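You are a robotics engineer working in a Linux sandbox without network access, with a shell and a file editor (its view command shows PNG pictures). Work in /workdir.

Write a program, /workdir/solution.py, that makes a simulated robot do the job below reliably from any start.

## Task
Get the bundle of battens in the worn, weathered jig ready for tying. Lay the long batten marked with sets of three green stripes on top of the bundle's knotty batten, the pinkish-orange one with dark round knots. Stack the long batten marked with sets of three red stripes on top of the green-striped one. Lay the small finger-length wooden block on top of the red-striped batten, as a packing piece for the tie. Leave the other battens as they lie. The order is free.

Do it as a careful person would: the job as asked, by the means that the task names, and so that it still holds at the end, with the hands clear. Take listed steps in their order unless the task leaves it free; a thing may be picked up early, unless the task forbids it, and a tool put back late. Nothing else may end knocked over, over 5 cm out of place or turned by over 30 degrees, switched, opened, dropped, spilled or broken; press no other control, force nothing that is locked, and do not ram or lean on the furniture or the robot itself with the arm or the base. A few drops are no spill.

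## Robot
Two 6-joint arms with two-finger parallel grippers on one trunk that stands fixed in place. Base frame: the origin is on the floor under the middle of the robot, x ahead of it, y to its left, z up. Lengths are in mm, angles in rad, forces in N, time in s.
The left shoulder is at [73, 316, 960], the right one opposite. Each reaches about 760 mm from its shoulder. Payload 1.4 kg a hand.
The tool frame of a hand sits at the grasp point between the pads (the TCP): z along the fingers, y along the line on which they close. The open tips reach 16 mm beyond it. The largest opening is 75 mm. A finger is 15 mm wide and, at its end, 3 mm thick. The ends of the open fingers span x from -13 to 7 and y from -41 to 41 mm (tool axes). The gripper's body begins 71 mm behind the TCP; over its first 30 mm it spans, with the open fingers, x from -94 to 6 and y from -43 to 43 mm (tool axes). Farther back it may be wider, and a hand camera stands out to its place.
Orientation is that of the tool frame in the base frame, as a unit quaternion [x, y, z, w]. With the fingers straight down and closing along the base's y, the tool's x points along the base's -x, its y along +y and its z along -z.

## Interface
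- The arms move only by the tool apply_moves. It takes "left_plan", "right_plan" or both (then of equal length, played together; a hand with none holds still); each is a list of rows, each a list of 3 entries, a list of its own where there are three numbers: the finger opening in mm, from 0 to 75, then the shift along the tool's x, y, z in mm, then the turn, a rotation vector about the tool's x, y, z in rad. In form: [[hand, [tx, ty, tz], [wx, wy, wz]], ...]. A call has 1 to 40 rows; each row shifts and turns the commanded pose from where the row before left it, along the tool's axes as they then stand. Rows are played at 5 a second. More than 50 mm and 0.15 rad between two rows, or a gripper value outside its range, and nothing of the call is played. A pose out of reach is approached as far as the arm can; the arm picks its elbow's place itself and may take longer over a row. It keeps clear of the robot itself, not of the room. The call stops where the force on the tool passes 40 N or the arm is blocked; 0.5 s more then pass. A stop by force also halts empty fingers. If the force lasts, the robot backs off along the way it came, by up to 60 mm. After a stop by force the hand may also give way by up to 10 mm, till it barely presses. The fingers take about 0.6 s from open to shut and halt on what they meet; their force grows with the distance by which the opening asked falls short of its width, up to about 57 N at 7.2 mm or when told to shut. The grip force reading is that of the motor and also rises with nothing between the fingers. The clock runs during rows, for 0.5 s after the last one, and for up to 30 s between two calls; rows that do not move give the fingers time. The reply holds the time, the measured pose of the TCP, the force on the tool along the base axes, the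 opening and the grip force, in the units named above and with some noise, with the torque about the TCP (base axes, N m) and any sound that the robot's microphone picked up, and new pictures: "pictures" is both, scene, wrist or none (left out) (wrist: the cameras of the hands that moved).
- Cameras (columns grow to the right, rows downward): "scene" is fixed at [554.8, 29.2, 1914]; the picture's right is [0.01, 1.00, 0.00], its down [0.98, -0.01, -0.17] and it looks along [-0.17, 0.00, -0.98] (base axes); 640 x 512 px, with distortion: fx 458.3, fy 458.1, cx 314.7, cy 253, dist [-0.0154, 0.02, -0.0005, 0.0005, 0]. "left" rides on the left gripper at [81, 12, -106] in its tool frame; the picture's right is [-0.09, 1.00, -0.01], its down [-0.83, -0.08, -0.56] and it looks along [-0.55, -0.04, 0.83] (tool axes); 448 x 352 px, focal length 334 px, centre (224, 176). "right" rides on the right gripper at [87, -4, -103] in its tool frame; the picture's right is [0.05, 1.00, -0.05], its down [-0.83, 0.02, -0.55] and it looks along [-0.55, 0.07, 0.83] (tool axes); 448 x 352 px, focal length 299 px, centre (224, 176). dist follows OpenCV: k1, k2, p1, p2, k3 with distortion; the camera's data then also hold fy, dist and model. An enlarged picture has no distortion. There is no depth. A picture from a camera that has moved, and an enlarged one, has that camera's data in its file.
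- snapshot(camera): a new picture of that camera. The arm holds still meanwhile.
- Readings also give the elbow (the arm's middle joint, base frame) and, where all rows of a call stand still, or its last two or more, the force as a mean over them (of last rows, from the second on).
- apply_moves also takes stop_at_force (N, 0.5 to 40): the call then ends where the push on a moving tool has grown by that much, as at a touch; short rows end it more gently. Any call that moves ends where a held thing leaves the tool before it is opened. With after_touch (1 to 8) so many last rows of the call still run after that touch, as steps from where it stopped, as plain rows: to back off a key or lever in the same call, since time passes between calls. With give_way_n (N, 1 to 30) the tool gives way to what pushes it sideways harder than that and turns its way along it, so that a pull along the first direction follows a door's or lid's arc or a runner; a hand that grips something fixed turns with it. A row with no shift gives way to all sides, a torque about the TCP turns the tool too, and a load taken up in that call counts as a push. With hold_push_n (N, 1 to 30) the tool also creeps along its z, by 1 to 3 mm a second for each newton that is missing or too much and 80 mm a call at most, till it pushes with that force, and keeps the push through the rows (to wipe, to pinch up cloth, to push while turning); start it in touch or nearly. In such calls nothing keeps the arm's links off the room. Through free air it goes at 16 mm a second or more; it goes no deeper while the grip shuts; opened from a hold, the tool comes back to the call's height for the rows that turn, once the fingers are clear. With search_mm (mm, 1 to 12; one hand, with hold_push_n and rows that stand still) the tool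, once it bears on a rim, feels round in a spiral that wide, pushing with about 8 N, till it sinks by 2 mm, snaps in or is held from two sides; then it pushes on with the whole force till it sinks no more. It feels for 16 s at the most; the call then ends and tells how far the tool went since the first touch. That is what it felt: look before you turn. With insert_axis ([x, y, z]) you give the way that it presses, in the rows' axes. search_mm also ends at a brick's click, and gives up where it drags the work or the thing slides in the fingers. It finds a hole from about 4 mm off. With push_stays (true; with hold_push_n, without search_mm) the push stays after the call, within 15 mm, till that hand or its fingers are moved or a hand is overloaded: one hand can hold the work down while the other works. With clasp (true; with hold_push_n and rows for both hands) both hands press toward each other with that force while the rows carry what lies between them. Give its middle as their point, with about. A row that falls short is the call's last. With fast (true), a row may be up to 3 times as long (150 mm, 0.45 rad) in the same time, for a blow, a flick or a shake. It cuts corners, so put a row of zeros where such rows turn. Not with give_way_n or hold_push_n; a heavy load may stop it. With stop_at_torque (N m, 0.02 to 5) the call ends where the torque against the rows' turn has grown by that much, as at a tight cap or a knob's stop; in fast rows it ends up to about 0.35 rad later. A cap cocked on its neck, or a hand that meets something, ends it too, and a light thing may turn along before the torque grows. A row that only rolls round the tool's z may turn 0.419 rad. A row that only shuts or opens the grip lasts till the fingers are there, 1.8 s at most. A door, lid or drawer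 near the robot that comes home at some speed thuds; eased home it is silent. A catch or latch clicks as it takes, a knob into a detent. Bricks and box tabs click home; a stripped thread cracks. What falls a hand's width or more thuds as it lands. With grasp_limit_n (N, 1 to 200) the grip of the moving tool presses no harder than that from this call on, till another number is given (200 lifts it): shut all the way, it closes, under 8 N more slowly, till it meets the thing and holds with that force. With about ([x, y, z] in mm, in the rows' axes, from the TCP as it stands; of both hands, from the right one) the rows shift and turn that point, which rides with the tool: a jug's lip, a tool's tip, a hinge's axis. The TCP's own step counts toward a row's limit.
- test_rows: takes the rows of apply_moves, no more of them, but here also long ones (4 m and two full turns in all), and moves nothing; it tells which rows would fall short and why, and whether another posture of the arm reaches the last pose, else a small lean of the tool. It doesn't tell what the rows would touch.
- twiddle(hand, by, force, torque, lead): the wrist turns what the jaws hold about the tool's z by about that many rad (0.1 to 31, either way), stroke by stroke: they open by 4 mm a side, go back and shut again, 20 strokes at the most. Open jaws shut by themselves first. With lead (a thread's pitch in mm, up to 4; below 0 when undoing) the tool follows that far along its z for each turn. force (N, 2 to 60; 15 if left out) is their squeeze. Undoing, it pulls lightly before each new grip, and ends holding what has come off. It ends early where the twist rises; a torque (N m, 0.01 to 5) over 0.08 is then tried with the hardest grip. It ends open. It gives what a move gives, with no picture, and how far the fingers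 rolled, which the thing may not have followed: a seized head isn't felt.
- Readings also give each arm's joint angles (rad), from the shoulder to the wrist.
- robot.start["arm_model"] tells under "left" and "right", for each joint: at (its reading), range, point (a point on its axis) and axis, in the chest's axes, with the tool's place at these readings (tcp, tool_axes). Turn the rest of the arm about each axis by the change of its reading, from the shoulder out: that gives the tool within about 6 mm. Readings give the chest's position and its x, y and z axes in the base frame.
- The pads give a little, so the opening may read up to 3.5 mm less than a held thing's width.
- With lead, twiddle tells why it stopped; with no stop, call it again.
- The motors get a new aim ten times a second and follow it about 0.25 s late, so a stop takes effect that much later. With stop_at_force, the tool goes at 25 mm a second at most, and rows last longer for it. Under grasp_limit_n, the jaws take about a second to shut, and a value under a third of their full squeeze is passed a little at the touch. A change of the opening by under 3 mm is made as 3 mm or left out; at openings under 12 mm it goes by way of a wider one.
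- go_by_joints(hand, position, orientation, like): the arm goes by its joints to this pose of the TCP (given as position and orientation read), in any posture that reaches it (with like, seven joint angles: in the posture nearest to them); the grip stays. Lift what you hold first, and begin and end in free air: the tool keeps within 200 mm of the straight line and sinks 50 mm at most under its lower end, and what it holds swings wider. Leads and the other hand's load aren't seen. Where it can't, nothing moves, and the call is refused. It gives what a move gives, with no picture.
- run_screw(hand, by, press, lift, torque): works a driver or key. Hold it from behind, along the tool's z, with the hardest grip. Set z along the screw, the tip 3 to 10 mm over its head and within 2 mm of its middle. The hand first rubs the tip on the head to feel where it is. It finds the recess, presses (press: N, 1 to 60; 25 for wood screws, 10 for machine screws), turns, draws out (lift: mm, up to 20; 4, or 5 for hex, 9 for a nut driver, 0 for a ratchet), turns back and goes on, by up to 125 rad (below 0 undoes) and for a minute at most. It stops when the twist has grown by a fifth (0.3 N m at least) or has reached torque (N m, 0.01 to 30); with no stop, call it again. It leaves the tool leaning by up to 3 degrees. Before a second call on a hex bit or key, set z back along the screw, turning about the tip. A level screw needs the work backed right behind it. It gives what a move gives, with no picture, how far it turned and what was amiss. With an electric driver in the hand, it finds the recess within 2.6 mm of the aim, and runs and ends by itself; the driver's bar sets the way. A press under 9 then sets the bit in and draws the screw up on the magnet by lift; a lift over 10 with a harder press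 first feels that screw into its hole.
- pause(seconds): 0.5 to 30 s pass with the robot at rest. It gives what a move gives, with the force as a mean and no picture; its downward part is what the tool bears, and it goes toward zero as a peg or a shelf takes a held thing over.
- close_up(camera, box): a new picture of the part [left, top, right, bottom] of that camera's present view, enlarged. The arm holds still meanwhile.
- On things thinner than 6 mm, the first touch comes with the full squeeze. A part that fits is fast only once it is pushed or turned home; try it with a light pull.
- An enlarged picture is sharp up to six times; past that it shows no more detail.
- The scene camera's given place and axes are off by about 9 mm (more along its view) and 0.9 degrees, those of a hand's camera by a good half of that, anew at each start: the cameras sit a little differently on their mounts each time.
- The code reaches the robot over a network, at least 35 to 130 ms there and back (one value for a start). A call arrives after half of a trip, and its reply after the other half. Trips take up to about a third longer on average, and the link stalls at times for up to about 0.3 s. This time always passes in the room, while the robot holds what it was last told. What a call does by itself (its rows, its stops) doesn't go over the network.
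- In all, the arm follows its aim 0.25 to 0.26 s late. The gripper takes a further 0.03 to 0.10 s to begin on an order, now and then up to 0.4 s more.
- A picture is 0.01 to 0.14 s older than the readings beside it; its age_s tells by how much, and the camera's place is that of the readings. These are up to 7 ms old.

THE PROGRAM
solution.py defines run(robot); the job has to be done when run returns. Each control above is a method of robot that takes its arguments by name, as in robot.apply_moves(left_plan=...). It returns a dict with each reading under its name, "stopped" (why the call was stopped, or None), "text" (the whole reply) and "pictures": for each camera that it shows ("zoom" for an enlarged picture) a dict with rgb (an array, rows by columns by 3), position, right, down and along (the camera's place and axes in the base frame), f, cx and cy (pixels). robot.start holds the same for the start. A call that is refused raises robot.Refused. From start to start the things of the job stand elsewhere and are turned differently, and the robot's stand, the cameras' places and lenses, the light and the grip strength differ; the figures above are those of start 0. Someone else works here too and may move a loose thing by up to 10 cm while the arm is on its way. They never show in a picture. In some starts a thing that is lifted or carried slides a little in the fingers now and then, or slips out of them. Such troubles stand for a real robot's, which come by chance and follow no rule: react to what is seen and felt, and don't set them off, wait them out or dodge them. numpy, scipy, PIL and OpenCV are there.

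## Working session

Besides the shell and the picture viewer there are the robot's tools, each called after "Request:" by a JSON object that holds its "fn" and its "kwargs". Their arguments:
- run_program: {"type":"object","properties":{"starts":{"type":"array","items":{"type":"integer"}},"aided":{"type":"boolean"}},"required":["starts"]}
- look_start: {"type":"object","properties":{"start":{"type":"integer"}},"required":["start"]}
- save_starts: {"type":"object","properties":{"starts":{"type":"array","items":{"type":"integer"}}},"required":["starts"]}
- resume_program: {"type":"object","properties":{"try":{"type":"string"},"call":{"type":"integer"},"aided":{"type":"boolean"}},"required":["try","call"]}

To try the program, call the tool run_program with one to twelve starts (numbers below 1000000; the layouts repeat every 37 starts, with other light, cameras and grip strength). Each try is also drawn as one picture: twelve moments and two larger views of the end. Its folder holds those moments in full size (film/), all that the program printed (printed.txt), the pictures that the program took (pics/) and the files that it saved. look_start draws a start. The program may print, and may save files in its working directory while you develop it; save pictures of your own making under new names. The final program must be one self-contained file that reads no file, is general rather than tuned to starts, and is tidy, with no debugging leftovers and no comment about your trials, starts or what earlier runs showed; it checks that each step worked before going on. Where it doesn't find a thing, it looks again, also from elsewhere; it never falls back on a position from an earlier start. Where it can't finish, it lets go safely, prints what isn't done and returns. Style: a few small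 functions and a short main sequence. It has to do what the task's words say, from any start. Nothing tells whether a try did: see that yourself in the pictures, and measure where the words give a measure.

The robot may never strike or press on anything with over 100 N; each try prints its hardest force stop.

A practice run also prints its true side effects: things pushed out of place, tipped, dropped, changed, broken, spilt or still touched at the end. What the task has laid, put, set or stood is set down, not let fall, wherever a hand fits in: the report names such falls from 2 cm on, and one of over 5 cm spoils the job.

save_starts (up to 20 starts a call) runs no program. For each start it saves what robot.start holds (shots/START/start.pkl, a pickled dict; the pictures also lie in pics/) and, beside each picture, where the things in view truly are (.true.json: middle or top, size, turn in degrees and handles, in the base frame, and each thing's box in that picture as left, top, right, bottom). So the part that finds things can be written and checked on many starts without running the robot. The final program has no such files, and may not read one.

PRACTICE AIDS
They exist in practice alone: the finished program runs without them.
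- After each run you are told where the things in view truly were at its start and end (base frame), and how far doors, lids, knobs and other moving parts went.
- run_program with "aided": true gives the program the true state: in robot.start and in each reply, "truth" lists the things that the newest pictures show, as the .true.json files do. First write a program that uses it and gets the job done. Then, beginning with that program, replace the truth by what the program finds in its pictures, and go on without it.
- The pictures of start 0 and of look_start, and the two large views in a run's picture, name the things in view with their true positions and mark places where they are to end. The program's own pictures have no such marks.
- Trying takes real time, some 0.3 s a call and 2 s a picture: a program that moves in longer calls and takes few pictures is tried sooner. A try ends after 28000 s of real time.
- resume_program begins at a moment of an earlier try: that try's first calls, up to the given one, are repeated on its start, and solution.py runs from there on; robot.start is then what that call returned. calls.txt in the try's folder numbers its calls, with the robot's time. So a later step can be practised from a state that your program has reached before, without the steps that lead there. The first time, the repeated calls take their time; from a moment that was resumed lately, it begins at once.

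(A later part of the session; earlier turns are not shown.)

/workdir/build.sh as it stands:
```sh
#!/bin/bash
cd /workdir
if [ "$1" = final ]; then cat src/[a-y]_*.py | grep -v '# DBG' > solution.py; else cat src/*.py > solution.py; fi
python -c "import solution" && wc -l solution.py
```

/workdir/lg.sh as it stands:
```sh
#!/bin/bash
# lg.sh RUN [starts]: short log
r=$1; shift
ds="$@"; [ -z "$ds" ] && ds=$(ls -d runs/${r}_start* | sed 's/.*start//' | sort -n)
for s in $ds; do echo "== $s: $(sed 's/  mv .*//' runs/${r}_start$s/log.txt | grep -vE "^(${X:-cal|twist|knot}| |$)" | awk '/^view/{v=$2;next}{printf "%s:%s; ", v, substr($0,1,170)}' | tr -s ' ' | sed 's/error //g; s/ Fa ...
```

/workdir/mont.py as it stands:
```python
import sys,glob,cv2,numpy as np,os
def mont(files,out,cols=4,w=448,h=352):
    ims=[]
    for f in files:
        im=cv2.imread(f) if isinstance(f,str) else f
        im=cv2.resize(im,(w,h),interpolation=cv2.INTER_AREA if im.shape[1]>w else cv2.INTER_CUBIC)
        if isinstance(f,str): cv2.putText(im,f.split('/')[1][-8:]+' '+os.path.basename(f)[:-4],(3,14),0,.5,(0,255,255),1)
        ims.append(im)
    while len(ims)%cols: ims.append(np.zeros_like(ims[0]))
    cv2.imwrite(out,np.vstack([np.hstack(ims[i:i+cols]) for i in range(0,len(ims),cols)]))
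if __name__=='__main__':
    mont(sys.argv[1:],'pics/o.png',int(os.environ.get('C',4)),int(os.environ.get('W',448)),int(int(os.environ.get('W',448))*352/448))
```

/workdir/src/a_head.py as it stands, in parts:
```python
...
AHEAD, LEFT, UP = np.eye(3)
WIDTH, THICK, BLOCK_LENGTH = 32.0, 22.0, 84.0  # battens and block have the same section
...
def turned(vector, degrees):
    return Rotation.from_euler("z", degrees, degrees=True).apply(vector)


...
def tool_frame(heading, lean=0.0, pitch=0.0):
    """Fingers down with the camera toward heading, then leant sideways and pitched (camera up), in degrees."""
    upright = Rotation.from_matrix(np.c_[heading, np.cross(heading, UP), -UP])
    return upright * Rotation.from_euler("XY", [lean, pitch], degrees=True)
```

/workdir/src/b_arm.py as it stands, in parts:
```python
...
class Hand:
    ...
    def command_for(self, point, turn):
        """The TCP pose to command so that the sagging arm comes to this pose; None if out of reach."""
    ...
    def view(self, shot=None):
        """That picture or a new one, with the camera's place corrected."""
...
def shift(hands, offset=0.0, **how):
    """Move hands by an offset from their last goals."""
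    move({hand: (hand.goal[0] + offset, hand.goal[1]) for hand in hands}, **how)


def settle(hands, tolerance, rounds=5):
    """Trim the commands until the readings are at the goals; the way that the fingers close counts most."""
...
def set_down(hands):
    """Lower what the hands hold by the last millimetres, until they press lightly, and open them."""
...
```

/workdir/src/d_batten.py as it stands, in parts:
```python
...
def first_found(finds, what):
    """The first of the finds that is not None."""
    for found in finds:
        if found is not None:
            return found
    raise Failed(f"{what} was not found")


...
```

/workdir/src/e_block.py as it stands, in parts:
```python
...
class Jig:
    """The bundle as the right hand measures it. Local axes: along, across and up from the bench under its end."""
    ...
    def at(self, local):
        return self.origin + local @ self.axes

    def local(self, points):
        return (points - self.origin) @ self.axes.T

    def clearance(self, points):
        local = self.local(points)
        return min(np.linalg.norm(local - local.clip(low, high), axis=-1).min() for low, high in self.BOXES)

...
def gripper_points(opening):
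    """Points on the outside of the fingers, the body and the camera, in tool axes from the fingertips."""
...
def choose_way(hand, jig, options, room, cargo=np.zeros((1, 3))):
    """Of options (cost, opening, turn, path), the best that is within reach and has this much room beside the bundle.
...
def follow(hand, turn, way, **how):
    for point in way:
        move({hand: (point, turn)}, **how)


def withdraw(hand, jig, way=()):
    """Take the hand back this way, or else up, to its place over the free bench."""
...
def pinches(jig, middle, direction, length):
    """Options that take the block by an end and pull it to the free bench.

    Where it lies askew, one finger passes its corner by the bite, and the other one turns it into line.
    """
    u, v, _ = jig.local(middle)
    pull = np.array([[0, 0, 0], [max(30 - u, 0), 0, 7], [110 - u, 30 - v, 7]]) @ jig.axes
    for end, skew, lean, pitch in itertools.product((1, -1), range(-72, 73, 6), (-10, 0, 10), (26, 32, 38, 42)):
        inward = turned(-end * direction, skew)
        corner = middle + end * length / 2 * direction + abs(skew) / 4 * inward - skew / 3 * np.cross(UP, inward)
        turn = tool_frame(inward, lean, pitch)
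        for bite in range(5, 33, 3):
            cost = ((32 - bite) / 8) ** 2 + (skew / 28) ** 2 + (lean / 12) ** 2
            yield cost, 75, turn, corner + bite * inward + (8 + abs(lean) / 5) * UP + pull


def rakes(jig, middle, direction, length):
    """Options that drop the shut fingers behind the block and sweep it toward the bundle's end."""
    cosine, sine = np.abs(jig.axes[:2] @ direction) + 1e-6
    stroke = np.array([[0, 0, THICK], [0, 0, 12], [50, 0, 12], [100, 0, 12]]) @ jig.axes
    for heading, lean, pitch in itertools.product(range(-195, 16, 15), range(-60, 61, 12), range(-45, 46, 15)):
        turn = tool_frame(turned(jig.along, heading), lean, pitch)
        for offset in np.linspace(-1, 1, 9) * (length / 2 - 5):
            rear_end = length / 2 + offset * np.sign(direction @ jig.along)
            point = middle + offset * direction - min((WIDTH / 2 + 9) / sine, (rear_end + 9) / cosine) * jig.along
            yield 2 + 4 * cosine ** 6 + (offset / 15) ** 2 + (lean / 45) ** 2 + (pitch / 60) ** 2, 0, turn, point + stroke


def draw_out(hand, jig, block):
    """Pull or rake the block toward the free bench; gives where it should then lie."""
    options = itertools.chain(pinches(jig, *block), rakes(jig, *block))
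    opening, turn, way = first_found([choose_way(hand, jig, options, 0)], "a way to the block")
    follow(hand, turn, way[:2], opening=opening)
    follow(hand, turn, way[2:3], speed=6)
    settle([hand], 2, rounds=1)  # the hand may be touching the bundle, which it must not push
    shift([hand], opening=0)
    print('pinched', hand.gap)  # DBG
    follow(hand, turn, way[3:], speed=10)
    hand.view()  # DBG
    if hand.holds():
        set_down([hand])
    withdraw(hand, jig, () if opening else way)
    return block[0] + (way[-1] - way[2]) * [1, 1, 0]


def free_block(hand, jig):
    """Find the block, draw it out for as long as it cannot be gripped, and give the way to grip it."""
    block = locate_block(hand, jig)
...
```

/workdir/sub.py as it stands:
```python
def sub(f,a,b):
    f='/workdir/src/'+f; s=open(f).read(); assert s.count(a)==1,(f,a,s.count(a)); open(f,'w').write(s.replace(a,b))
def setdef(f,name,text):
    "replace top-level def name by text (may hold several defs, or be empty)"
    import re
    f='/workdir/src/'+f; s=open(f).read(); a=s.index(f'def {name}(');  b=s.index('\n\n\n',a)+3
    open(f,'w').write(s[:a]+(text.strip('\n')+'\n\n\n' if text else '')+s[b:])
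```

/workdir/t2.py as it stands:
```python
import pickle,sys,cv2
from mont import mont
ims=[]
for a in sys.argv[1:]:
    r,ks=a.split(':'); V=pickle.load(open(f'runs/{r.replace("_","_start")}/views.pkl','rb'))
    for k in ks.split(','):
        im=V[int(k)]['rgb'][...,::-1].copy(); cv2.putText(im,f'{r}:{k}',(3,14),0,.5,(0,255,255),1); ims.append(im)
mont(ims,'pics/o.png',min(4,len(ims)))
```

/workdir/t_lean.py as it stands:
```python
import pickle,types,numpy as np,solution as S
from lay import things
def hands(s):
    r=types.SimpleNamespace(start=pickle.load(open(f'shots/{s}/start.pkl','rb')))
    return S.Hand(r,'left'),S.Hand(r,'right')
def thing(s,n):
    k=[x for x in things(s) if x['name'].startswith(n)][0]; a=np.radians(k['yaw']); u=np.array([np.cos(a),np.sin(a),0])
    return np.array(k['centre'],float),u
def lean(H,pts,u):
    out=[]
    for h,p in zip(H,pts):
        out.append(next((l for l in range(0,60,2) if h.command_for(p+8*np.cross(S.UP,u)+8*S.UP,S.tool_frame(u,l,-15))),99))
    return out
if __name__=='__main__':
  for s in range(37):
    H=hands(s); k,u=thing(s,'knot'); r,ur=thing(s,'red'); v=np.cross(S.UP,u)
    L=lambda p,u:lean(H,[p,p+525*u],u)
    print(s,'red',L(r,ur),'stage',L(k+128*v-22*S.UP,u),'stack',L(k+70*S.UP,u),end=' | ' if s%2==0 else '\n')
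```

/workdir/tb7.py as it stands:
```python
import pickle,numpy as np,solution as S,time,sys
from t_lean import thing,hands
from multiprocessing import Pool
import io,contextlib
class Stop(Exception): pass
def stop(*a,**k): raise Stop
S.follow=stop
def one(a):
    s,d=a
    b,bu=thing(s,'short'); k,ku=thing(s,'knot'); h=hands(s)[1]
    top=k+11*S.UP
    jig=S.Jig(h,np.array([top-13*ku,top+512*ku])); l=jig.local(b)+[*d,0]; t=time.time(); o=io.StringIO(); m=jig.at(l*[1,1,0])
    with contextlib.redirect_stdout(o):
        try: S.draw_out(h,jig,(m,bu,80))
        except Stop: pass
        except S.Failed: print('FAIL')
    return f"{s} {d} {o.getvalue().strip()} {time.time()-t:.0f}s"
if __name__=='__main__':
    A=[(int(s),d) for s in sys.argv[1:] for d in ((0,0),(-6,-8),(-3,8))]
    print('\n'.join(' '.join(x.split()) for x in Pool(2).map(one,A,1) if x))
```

```bash
cd /workdir && cat > ed.py <<'E'
from sub import *
sub('e_block.py','range(5, 33, 3)','range(11, 33, 3)')
sub('e_block.py','range(-72, 73, 6)','range(-36, 37, 6)')
sub('e_block.py','''    """Options that take the block by an end and pull it to the free bench.

    Where it lies askew, one finger passes its corner by the bite, and the other one turns it into line.
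    """''','''    """Options that take the block by an end, both fingers past its corners by a bite, and pull it to the free bench."""''')
setdef('e_block.py','rakes','''
def rakes(jig, middle, direction, length):
    """Options that put the shut fingers behind the block and sweep it toward the bundle's end."""
    cosine, sine = np.abs(jig.axes[:2] @ direction) + 1e-6
    stroke = np.outer([0, 50, 100], jig.along) + 12 * UP
    for heading, lean, pitch in itertools.product(range(-195, 16, 15), np.linspace(-69, 69, 13), range(-45, 46, 15)):
        turn = tool_frame(turned(jig.along, heading), lean, pitch)
        for offset in np.linspace(-0.5, 0.5, 13) * length:
            rear_end = length / 2 + offset * np.sign(direction @ jig.along)
            point = middle + offset * direction - min((WIDTH / 2 + 12) / sine, (rear_end + 12) / cosine) * jig.along
            yield 2 + 4 * cosine ** 6 + (offset / 15) ** 2 + (lean / 45) ** 2 + (pitch / 60) ** 2, 0, turn, point + stroke
''')
setdef('e_block.py','draw_out','''
def draw_out(hand, jig, block):
    """Pull or rake the block toward the free bench; gives where it should then lie."""
    options = itertools.chain(pinches(jig, *block), rakes(jig, *block))
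    opening, turn, way = first_found([choose_way(hand, jig, options, 0)], "a way to the block")
    follow(hand, turn, way[:2], opening=opening, speed=25)
    follow(hand, turn, way[2:3], speed=6)
    settle([hand], 2, rounds=1)  # the hand may be touching the bundle, which it must not push
    shift([hand], opening=0)
    print('pinched', hand.gap)  # DBG
    hand.view()  # DBG
    if not opening or hand.gap > WIDTH - 2:
        follow(hand, turn, way[3:], speed=10)
    drawn = (hand.goal[0] - way[2]) * [1, 1, 0]
    if opening:
        set_down([hand])
    withdraw(hand, jig, () if opening else way)
    return block[0] + drawn
''')
E
python ed.py && ./build.sh && OMP_NUM_THREADS=1 timeout 560 python tb7.py 42 5 14 31 35 | cut -c1-110 | sed 's/ low [0-9.]*//'
```

```text
897 solution.py
42 (0, 0) way0 [100. -0.] 8.3 6 25 [-53. 72. 12.] hlp [-75. -69. -30.] 16s
42 (-6, -8) way0 [100. -0.] 9.3 2 50 [-59. 64. 12.] hlp [-75. -69. -30.] 15s
42 (-3, 8) way0 [100. -10.] 8.7 4 25 [-56. 80. 12.] hlp [-75. -69. -30.] 20s
5 (0, 0) way0 [100. -0.] 8.3 6 25 [-53. 72. 12.] hlp [-75. -69. -30.] 16s
5 (-6, -8) way0 [100. -0.] 9.3 2 50 [-59. 64. 12.] hlp [-75. -69. -30.] 14s
5 (-3, 8) way0 [101. -50.] 8.2 3 50 [-62. 92. 12.] hlp [-90. -58. 0.] 19s
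14 (0, 0) way75 [149. -20.] 6.6 1 50 [-34. 42. 10.] hlp [161. -10. 38.] 5s
14 (-6, -8) way75 [155. -12.] 5.2 3 50 [-40. 34. 8.] hlp [161. 0. 42.] 2s
14 (-3, 8) way75 [152. -28.] 7.3 1 50 [-34. 49. 10.] hlp [161. -10. 38.] 4s
31 (0, 0) way75 [166. -57.] 7.3 4 75 [-46. 87. 10.] hlp [-162. -10. 32.] 10s
31 (-6, -8) way75 [171. -59.] 10.9 3 75 [-49. 81. 10.] hlp [-168. -10. 38.] 13s
31 (-3, 8) way75 [169. -65.] 8.0 3 75 [-51. 95. 10.] hlp [-168. -10. 38.] 14s
35 (0, 0) way0 [100. 0.] 4.4 23 75 [-118. -6. 12.] hlp [ 0. 58. 0.] 4s
35 (-6, -8) way0 [100. 0.] 4.1 18 150 [-114. -23. 12.] hlp [15. 34. -0.] 5s
35 (-3, 8) way0 [100. 0.] 4.4 16 75 [-121. 2. 12.] hlp [ 0. 58. 0.] 2s
```

```bash
cd /workdir && cat > ed.py <<'E'
from sub import *
setdef('e_block.py','rakes','''
def rakes(jig, middle, direction, length):
    """Options that put the shut fingers behind the block and sweep it toward the bundle's end."""
    cosine, sine = np.abs(jig.axes[:2] @ direction) + 1e-6
    block_axes, block_size = np.c_[direction, np.cross(UP, direction), UP], [length / 2 + 3, WIDTH / 2 + 3, THICK]
    for heading, lean, pitch in itertools.product(range(-195, 31, 15), np.linspace(-69, 69, 13), range(-45, 46, 15)):
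        turn = tool_frame(turned(jig.along, heading), lean, pitch)
        shape = turn.apply(gripper_points(0))
        for offset in np.linspace(-0.5, 0.5, 13) * length:
            rear_end = length / 2 + offset * np.sign(direction @ jig.along)
            start = offset * direction - min((WIDTH / 2 + 12) / sine, (rear_end + 12) / cosine) * jig.along + 12 * UP
            if not (np.abs((start + shape) @ block_axes) < block_size).all(1).any():
                cost = 2 + 4 * cosine ** 6 + (offset / 15) ** 2 + (lean / 45) ** 2 + (pitch / 60) ** 2
                yield cost, 0, turn, middle + start + np.outer([0, 50, 100], jig.along)
''')
E
python ed.py && ./build.sh && OMP_NUM_THREADS=1 timeout 560 python tb7.py 42 5 | cut -c1-110 | sed 's/ low [0-9.]*//'; cat > tf.py <<'E'
import numpy as np,solution as S
from t_lean import thing,hands
for s in (5,42):
    k,ku=thing(s,'knot'); h=hands(s)[1]; top=k+11*S.UP
    jig=S.Jig(h,np.array([top-13*ku,top+512*ku]))
    for hd,lean,p in ((0,58,0),(0,69,0),(15,69,0),(15,69,15),(30,69,15),(-15,69,-15),(-15,69,-30),(-30,69,-30),(-180,-69,0)):
        print(s,hd,lean,p,' '.join(''.join('X' if h.command_for(jig.at([u,v,13]),S.tool_frame(S.turned(ku,hd),lean,p)) else '.' for v in (0,20,45)) for u in (-50,-10,30,70) ), max([v for v in range(0,70,2) if jig.clearance(jig.at([-45,v,12])+S.tool_frame(S.turned(ku,hd),lean,p).apply(S.gripper_points(0)))>0],default=0))
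E
python tf.py
```

```text
900 solution.py
42 (0, 0) FAIL 13s
42 (-6, -8) FAIL 13s
42 (-3, 8) FAIL 13s
5 (0, 0) way0 [100. -0.] 12.4 1 75 [-70. 108. 12.] hlp [-60. -23. -15.] 12s
5 (-6, -8) FAIL 11s
5 (-3, 8) way0 [100. -0.] 9.2 1 75 [-68. 104. 12.] hlp [-60. -23. -15.] 11s
5 0 58 0 XXX .XX ..X ..X 24
5 0 69 0 ..X ... ... ... 48
5 15 69 0 ... ... ... ... 44
5 15 69 15 ... ... ... ... 48
5 30 69 15 ... ... ... ... 46
5 -15 69 -15 ..X ... ... ... 34
5 -15 69 -30 ... ... ... ... 44
5 -30 69 -30 ... ... ... ... 30
5 -180 -69 0 ... ... ... ... 48
42 0 58 0 XXX XXX XXX XXX 24
42 0 69 0 XXX ..X ..X ..X 48
42 15 69 0 ..X ..X ..X ..X 44
42 15 69 15 .XX ..X ... ... 48
42 30 69 15 ... ... ... ... 46
42 -15 69 -15 .XX ..X ..X ..X 34
42 -15 69 -30 ... ... ... ... 44
42 -30 69 -30 ..X ... ... ... 30
42 -180 -69 0 ..X ..X ..X ..X 48
```

```bash
cd /workdir && cat > ed.py <<'E'
from sub import *
setdef('e_block.py','rakes','''
def rakes(jig, middle, direction, length, slant):
    """Options that put the shut fingers behind the block and sweep it along the bundle, or slant to the robot."""
    stroke = turned(jig.along, -slant)
    path = np.outer(np.linspace(0, 50 if slant else 100, 3), stroke)
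    axes, size = np.c_[direction, np.cross(UP, direction), UP], np.array([length / 2 + 3, WIDTH / 2 + 3, THICK])
    cosine, sine, _ = stroke @ axes + 1e-6
    for heading, lean, pitch in itertools.product(range(-210, 16, 15), range(-60, 61, 12), range(-45, 46, 15)):
        turn = tool_frame(turned(jig.along, heading), lean, pitch)
        shape = turn.apply(gripper_points(0))
        for offset in np.linspace(-0.44, 0.44, 9) * length:
            behind = min((size[0] + 8 + offset * np.sign(cosine)) / abs(cosine), (size[1] + 8) / abs(sine))
            start = offset * direction - behind * stroke + 12 * UP
            if not (np.abs((start + shape) @ axes) < size).all(1).any():
                cost = 2 + slant / 45 + 4 * cosine ** 6 + (offset * sine / 12) ** 2 + (lean / 45) ** 2 + (pitch / 60) ** 2
                yield cost, 0, turn, middle + start + path
''')
sub('e_block.py','''    options = itertools.chain(pinches(jig, *block), rakes(jig, *block))''','''    slants = (0, 60, 80) if jig.local(block[0])[1] > 30 else (0,)
    options = itertools.chain(pinches(jig, *block), *(rakes(jig, *block, slant) for slant in slants))''')
E
python ed.py && ./build.sh && OMP_NUM_THREADS=1 timeout 560 python tb7.py 42 5 31 14 | cut -c1-110 | sed 's/ low [0-9.]*//'
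```

```text
903 solution.py
42 (0, 0) way0 [ 9. -49.] 8.8 13 25 [-26. 134. 12.] hlp [-180. -12. 30.] 39s
42 (-6, -8) way0 [ 9. -49.] 9.0 19 25 [-36. 124. 12.] hlp [-90. -60. -15.] 36s
42 (-3, 8) way0 [ 9. -49.] 8.7 19 0 [-31. 141. 12.] hlp [-75. -48. -30.] 43s
5 (0, 0) way0 [ 9. -49.] 7.3 19 25 [-34. 130. 12.] hlp [-165. -12. 30.] 11s
5 (-6, -8) way0 [ 9. -49.] 7.7 17 25 [-34. 125. 12.] hlp [-165. -12. 30.] 15s
5 (-3, 8) way0 [ 9. -49.] 7.3 18 25 [-37. 138. 12.] hlp [-165. -12. 30.] 13s
31 (0, 0) way75 [166. -57.] 7.3 4 75 [-46. 87. 10.] hlp [-162. -10. 32.] 24s
31 (-6, -8) way75 [171. -59.] 10.9 3 75 [-49. 81. 10.] hlp [-168. -10. 38.] 31s
31 (-3, 8) way75 [169. -65.] 8.0 3 75 [-51. 95. 10.] hlp [-168. -10. 38.] 31s
14 (0, 0) way75 [149. -20.] 6.6 1 50 [-34. 42. 10.] hlp [161. -10. 38.] 11s
14 (-6, -8) way75 [155. -12.] 5.2 3 50 [-40. 34. 8.] hlp [161. 0. 42.] 4s
14 (-3, 8) way75 [152. -28.] 7.3 1 50 [-34. 49. 10.] hlp [161. -10. 38.] 19s
```

Request:
{"fn": "run_program", "kwargs": {"starts": [42,79,116,5]}}

```text
start 42: the program ran to its end; ended at 718 s after 441 calls; force stops 0; side effects: end was dropped, not set down; picture: runs/033_start42/film.png
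truly, at the start (base frame, mm): green-marked batten middle [546.0, 392.0, 883.0], turned -90.0 degrees; knotty batten middle [478.0, 379.0, 861.0], turned -91.0 degrees; red-marked batten middle [606.0, 383.0, 839.0], turned -90.0 degrees; short batten end middle [545.0, -254.0, 779.0], turned 24.0 degrees; wooden batten middle [478.0, 383.0, 839.0], turned -91.0 degrees; wooden batten middle [511.0, 382.0, 861.0], turned -91.0 degrees; wooden batten middle [511.0, 379.0, 839.0], turned -91.0 degrees; wooden batten middle [543.0, 393.0, 861.0], turned -91.0 degrees; wooden batten middle [543.0, 375.0, 839.0], turned -91.0 degrees
truly, at the end (base frame, mm): green-marked batten middle [488.0, 394.0, 883.0], turned -90.0 degrees; knotty batten middle [484.0, 378.0, 861.0], turned -90.0 degrees; red-marked batten middle [488.0, 394.0, 905.0], turned -90.0 degrees; short batten end middle [183.0, -27.0, 62.0], turned 54.0 degrees; wooden batten middle [484.0, 382.0, 839.0], turned -89.0 degrees; wooden batten middle [516.0, 382.0, 861.0], turned -90.0 degrees; wooden batten middle [516.0, 379.0, 839.0], turned -90.0 degrees; wooden batten middle [549.0, 393.0, 861.0], turned -90.0 degrees; wooden batten middle [549.0, 375.0, 839.0], turned -90.0 degrees

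start 79: the program ran to its end; ended at 445 s after 247 calls; force stops 0; side effects: none; picture: runs/033_start79/film.png
truly, at the start (base frame, mm): green-marked batten middle [546.0, 392.0, 892.0], turned -90.0 degrees; knotty batten middle [478.0, 379.0, 870.0], turned -91.0 degrees; red-marked batten middle [606.0, 383.0, 848.0], turned -90.0 degrees; short batten end middle [545.0, -254.0, 788.0], turned 24.0 degrees; wooden batten middle [478.0, 383.0, 848.0], turned -91.0 degrees; wooden batten middle [511.0, 382.0, 870.0], turned -91.0 degrees; wooden batten middle [511.0, 379.0, 848.0], turned -91.0 degrees; wooden batten middle [543.0, 393.0, 870.0], turned -91.0 degrees; wooden batten middle [543.0, 375.0, 848.0], turned -91.0 degrees
truly, at the end (base frame, mm): green-marked batten middle [485.0, 392.0, 892.0], turned -90.0 degrees; knotty batten middle [482.0, 379.0, 870.0], turned -90.0 degrees; red-marked batten middle [483.0, 393.0, 914.0], turned -90.0 degrees; short batten end middle [467.0, -134.0, 936.0], turned 89.0 degrees; wooden batten middle [482.0, 383.0, 848.0], turned -90.0 degrees; wooden batten middle [514.0, 383.0, 870.0], turned -90.0 degrees; wooden batten middle [547.0, 395.0, 870.0], turned -90.0 degrees; wooden batten middle [547.0, 377.0, 848.0], turned -90.0 degrees

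start 116: the program ran to its end; ended at 615 s after 331 calls; force stops 0; side effects: none; picture: runs/033_start116/film.png
truly, at the start (base frame, mm): green-marked batten middle [546.0, 392.0, 886.0], turned -90.0 degrees; knotty batten middle [478.0, 379.0, 864.0], turned -91.0 degrees; red-marked batten middle [606.0, 383.0, 842.0], turned -90.0 degrees; short batten end middle [545.0, -254.0, 782.0], turned 24.0 degrees; wooden batten middle [478.0, 383.0, 842.0], turned -91.0 degrees; wooden batten middle [511.0, 382.0, 864.0], turned -91.0 degrees; wooden batten middle [511.0, 379.0, 842.0], turned -91.0 degrees; wooden batten middle [543.0, 393.0, 864.0], turned -91.0 degrees; wooden batten middle [543.0, 375.0, 842.0], turned -91.0 degrees
truly, at the end (base frame, mm): green-marked batten middle [478.0, 393.0, 886.0], turned -90.0 degrees; knotty batten middle [478.0, 380.0, 864.0], turned -90.0 degrees; red-marked batten middle [475.0, 388.0, 908.0], turned -90.0 degrees; short batten end middle [525.0, -248.0, 782.0], turned 35.0 degrees; wooden batten middle [478.0, 384.0, 842.0], turned -90.0 degrees; wooden batten middle [510.0, 383.0, 864.0], turned -90.0 degrees; wooden batten middle [511.0, 379.0, 842.0], turned -91.0 degrees; wooden batten middle [542.0, 393.0, 864.0], turned -90.0 degrees; wooden batten middle [543.0, 375.0, 842.0], turned -91.0 degrees

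start 5: the program ran to its end; ended at 297 s after 199 calls; force stops 0; side effects: none; picture: runs/033_start5/film.png
truly, at the start (base frame, mm): green-marked batten middle [496.0, 392.0, 894.0], turned -90.0 degrees; knotty batten middle [428.0, 379.0, 872.0], turned -91.0 degrees; red-marked batten middle [556.0, 383.0, 850.0], turned -90.0 degrees; short batten end middle [495.0, -254.0, 790.0], turned 24.0 degrees; wooden batten middle [428.0, 383.0, 850.0], turned -91.0 degrees; wooden batten middle [461.0, 382.0, 872.0], turned -91.0 degrees; wooden batten middle [461.0, 379.0, 850.0], turned -91.0 degrees; wooden batten middle [493.0, 393.0, 872.0], turned -91.0 degrees; wooden batten middle [493.0, 375.0, 850.0], turned -91.0 degrees
truly, at the end (base frame, mm): green-marked batten middle [432.0, 389.0, 894.0], turned -90.0 degrees; knotty batten middle [431.0, 379.0, 872.0], turned -90.0 degrees; red-marked batten middle [432.0, 386.0, 916.0], turned -90.0 degrees; short batten end middle [420.0, -141.0, 938.0], turned 87.0 degrees; wooden batten middle [431.0, 382.0, 850.0], turned -90.0 degrees; wooden batten middle [463.0, 382.0, 872.0], turned -90.0 degrees; wooden batten middle [464.0, 379.0, 850.0], turned -90.0 degrees; wooden batten middle [496.0, 393.0, 872.0], turned -90.0 degrees; wooden batten middle [496.0, 375.0, 850.0], turned -90.0 degrees
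```

```bash
cd /workdir && X='cal|knot|gaps|twist|gap|way75 \[ ?-?0\.|way58|error|relook' N=800 ./lg.sh 033 | sed 's/ low [0-9.]*//g'
```

```text
== 5: 50:block [-23.2 69.9] 115.0 81; 50:way0 [ 9. -49.] 7.4 16 25 [-30. 123. 12.] hlp [-165. -12. 30.]; 50:pinched 0.0; 52:block [-23.8 36.6] 122.0 80; 52:way75 [134. -7.] 5.2 6 50 [-27. 27. 8.] hlp [152. -0. 38.]; 52:pinched 31.2; 54:block [96.9 26.3] 153.0 80; 
== 42: 57:block [-25.2 75. ] 113.0 78; 57:way0 [ 9. -49.] 8.8 16 25 [-27. 128. 12.] hlp [-90. -48. -15.]; 57:pinched 0.0; 59:block [-35.8 52.8] 124.0 80; 60:block [-36.5 52.8] 124.0 81; 60:way75 [147. -23.] 7.6 3 50 [-34. 40. 8.] hlp [154. -0. 42.]; 60:pinched 31.1; 62:block [83.8 31.1] 153.0 80; 64:heard: thud, thud; 71:block; 72:block; 72:lay_block: the block was not found; 79:block; 80:block; 80:lay_block: the block was not found; 87:block; 88:block; 88:lay_block: the block was not found; 95:block; 96:block; 96:lay_block: the block was not found; 103:block; 104:block; 104:lay_block: the block was not found; 111:block; 112:block; 112:lay_block: the block was not found; 112:Not done: block on top; 
== 79: 52:block [-28. 82.9] 114.0 68; 52:lay_block: a way to the block was not found; 55:block [-28.4 82.7] 114.0 68; 55:way0 [ 9. -49.] 9.4 25 0 [-31. 131. 12.] hlp [-75. -60. -30.]; 55:pinched 0.0; 57:block [-37.9 56.1] 131.0 79; 57:way75 [148. -26.] 9.2 1 50 [-35. 45. 10.] hlp [161. -10. 38.]; 57:pinched 31.4; 59:block [89.6 20.8] 158.0 80; 
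== 116: 55:block [-25.8 75.7] 114.0 74; 55:way0 [ 9. -49.] 9.2 17 0 [-27. 128. 12.] hlp [-60. -48. -45.]; 55:pinched 0.0; 57:block [-31.6 49.6] 124.0 82; 57:way75 [142. -20.] 5.9 3 50 [-34. 39. 8.] hlp [154. -0. 42.]; 57:lay_block: a hand is held up; 61:block [-31.8 49.6] 124.0 81; 62:block [-30.8 49.8] 124.0 81; 62:way75 [141. -20.] 5.9 3 50 [-34. 40. 8.] hlp [154. -0. 42.]; 62:lay_block: a hand is held up; 66:block [-31.3 50. ] 124.0 81; 67:block [-30.9 49.6] 124.0 81; 67:way75 [141. -20.] 5.9 3 50 [-34. 40. 8.] hlp [154. -0. 42.]; 67:lay_block: a hand is held up; 71:block [-32. 49.8] 124.0 81; 72:block [-31.2 49.2] 124.0 80; 72:way75 [141. -19.] 5.9 3 50 [-34. 40. 8.] hlp [154. -0. 42.]; 72:lay_block: a hand is held up; 73:resync right [-4.6 
```

```bash
cd /workdir && awk '/^way58/{p=1} p' runs/033_start42/log.txt | head -24 | sed 's/ r\[[^]]*\]//g; s/  mv //' | tr -s ' ' | cut -c1-150; grep -l "heard\|left the\|slip" runs/*/log.txt | tr '\n' ' '; python t2.py 033_42:63,64,65,66
```

```text
way58 [0. 0.] 0.5 19 0 [84. 31. 7.] hlp [-27. 0. -28.] low 44.0
follow<take_block<lay_block | r [ 494. -382. 813.] e[1. 0.3 5.2] t[0. 0. 0.] ln-0 g75.1
follow<take_block<lay_block | r [ 494. -382. 813.] e[0.9 0.3 5.2] t[0. 0. 0.] ln-0 g75.1
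view 63 right
relook [ 2.6 -0.3 -0. ] 81.00616455078125
follow<take_block<lay_block | r [ 500. -376. 800.] e[-0.8 -2. 3.6] t[0. 0. 0.] ln-0 g58.1
shift<settle<take_block | r [ 500. -376. 800.] e[-0.4 -0.6 1.7] t[ 1. 1. -3.] ln-0 g58.1
follow<take_block<lay_block | r [ 506. -364. 774.] e[ 1.7 -0.1 3.4] t[ 1. 1. -3.] ln-0 g58.1
shift<settle<take_block | r [ 506. -364. 774.] e[ 1.3 -0.4 1.1] t[-1. 1. -5.] ln-0 g58.1
shift<grip<take_block | r [ 506. -364. 774.] e[ 1.3 -0.3 1. ] t[-1. 1. -5.] ln-0 g31.1
gap 31.1
follow<withdraw<take_block | r [ 494. -382. 813.] e[ -7.4 2.9 -14.6] t[-1. 1. -5.] ln-0 g31.1
follow<withdraw<take_block | r [ 494. -382. 813.] e[ -7.4 2.9 -14.6] t[-1. 1. -5.] ln-0 g31.1
withdraw<take_block<lay_block | r [ 493. -390. 947.] e[-3.2 1.2 -8.4] t[-1. 1. -5.] ln0 g31.1
reach<carry_block<lay_block | r [ 474. -134. 944.] e[-2.3 -1.4 -5.5] t[-1. 1. -5.] ln-0 g31.1
shift<settle<carry_block | r [ 474. -134. 944.] e[-1.8 -0.5 -1.8] t[ 1. 2. -1.] ln-0 g31.1
reach<carry_block<lay_block | r [ 474. -134. 929.] e[-0.5 -0.1 1.5] t[ 1. 2. -1.] ln-0 g31.1
view 64 right
shift<set_down<carry_block | r [ 474. -134. 922.] e[-0.8 0.7 1.3] t[ 1. 2. -1.] ln-0 g31.1
shift<set_down<carry_block | r [ 474. -134. 922.] e[-1.6 0.3 -0.6] t[ 1. 2. -1.] ln-0 g45.1
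heard: thud, thudreach<carry_block<lay_block | r [ 473. -152. 957.] e[-3.1 0.6 -9. ] t[0. 0. 0.] ln-0 g45.1
reach<hover<stripes_show | r [ 474. -194. 975.] e[-2.2 0.5 -9.3] t[0. 0. 0.] ln-4 g75.1
view 65 right
rise<park<locate_block | r [ 473. -198. 992.] e[-3.1 2.1 -7.3] t[0. 0. 0.] ln-4 g75.1
runs/012_start27/log.txt runs/017_start21/log.txt runs/033_start42/log.txt 
```

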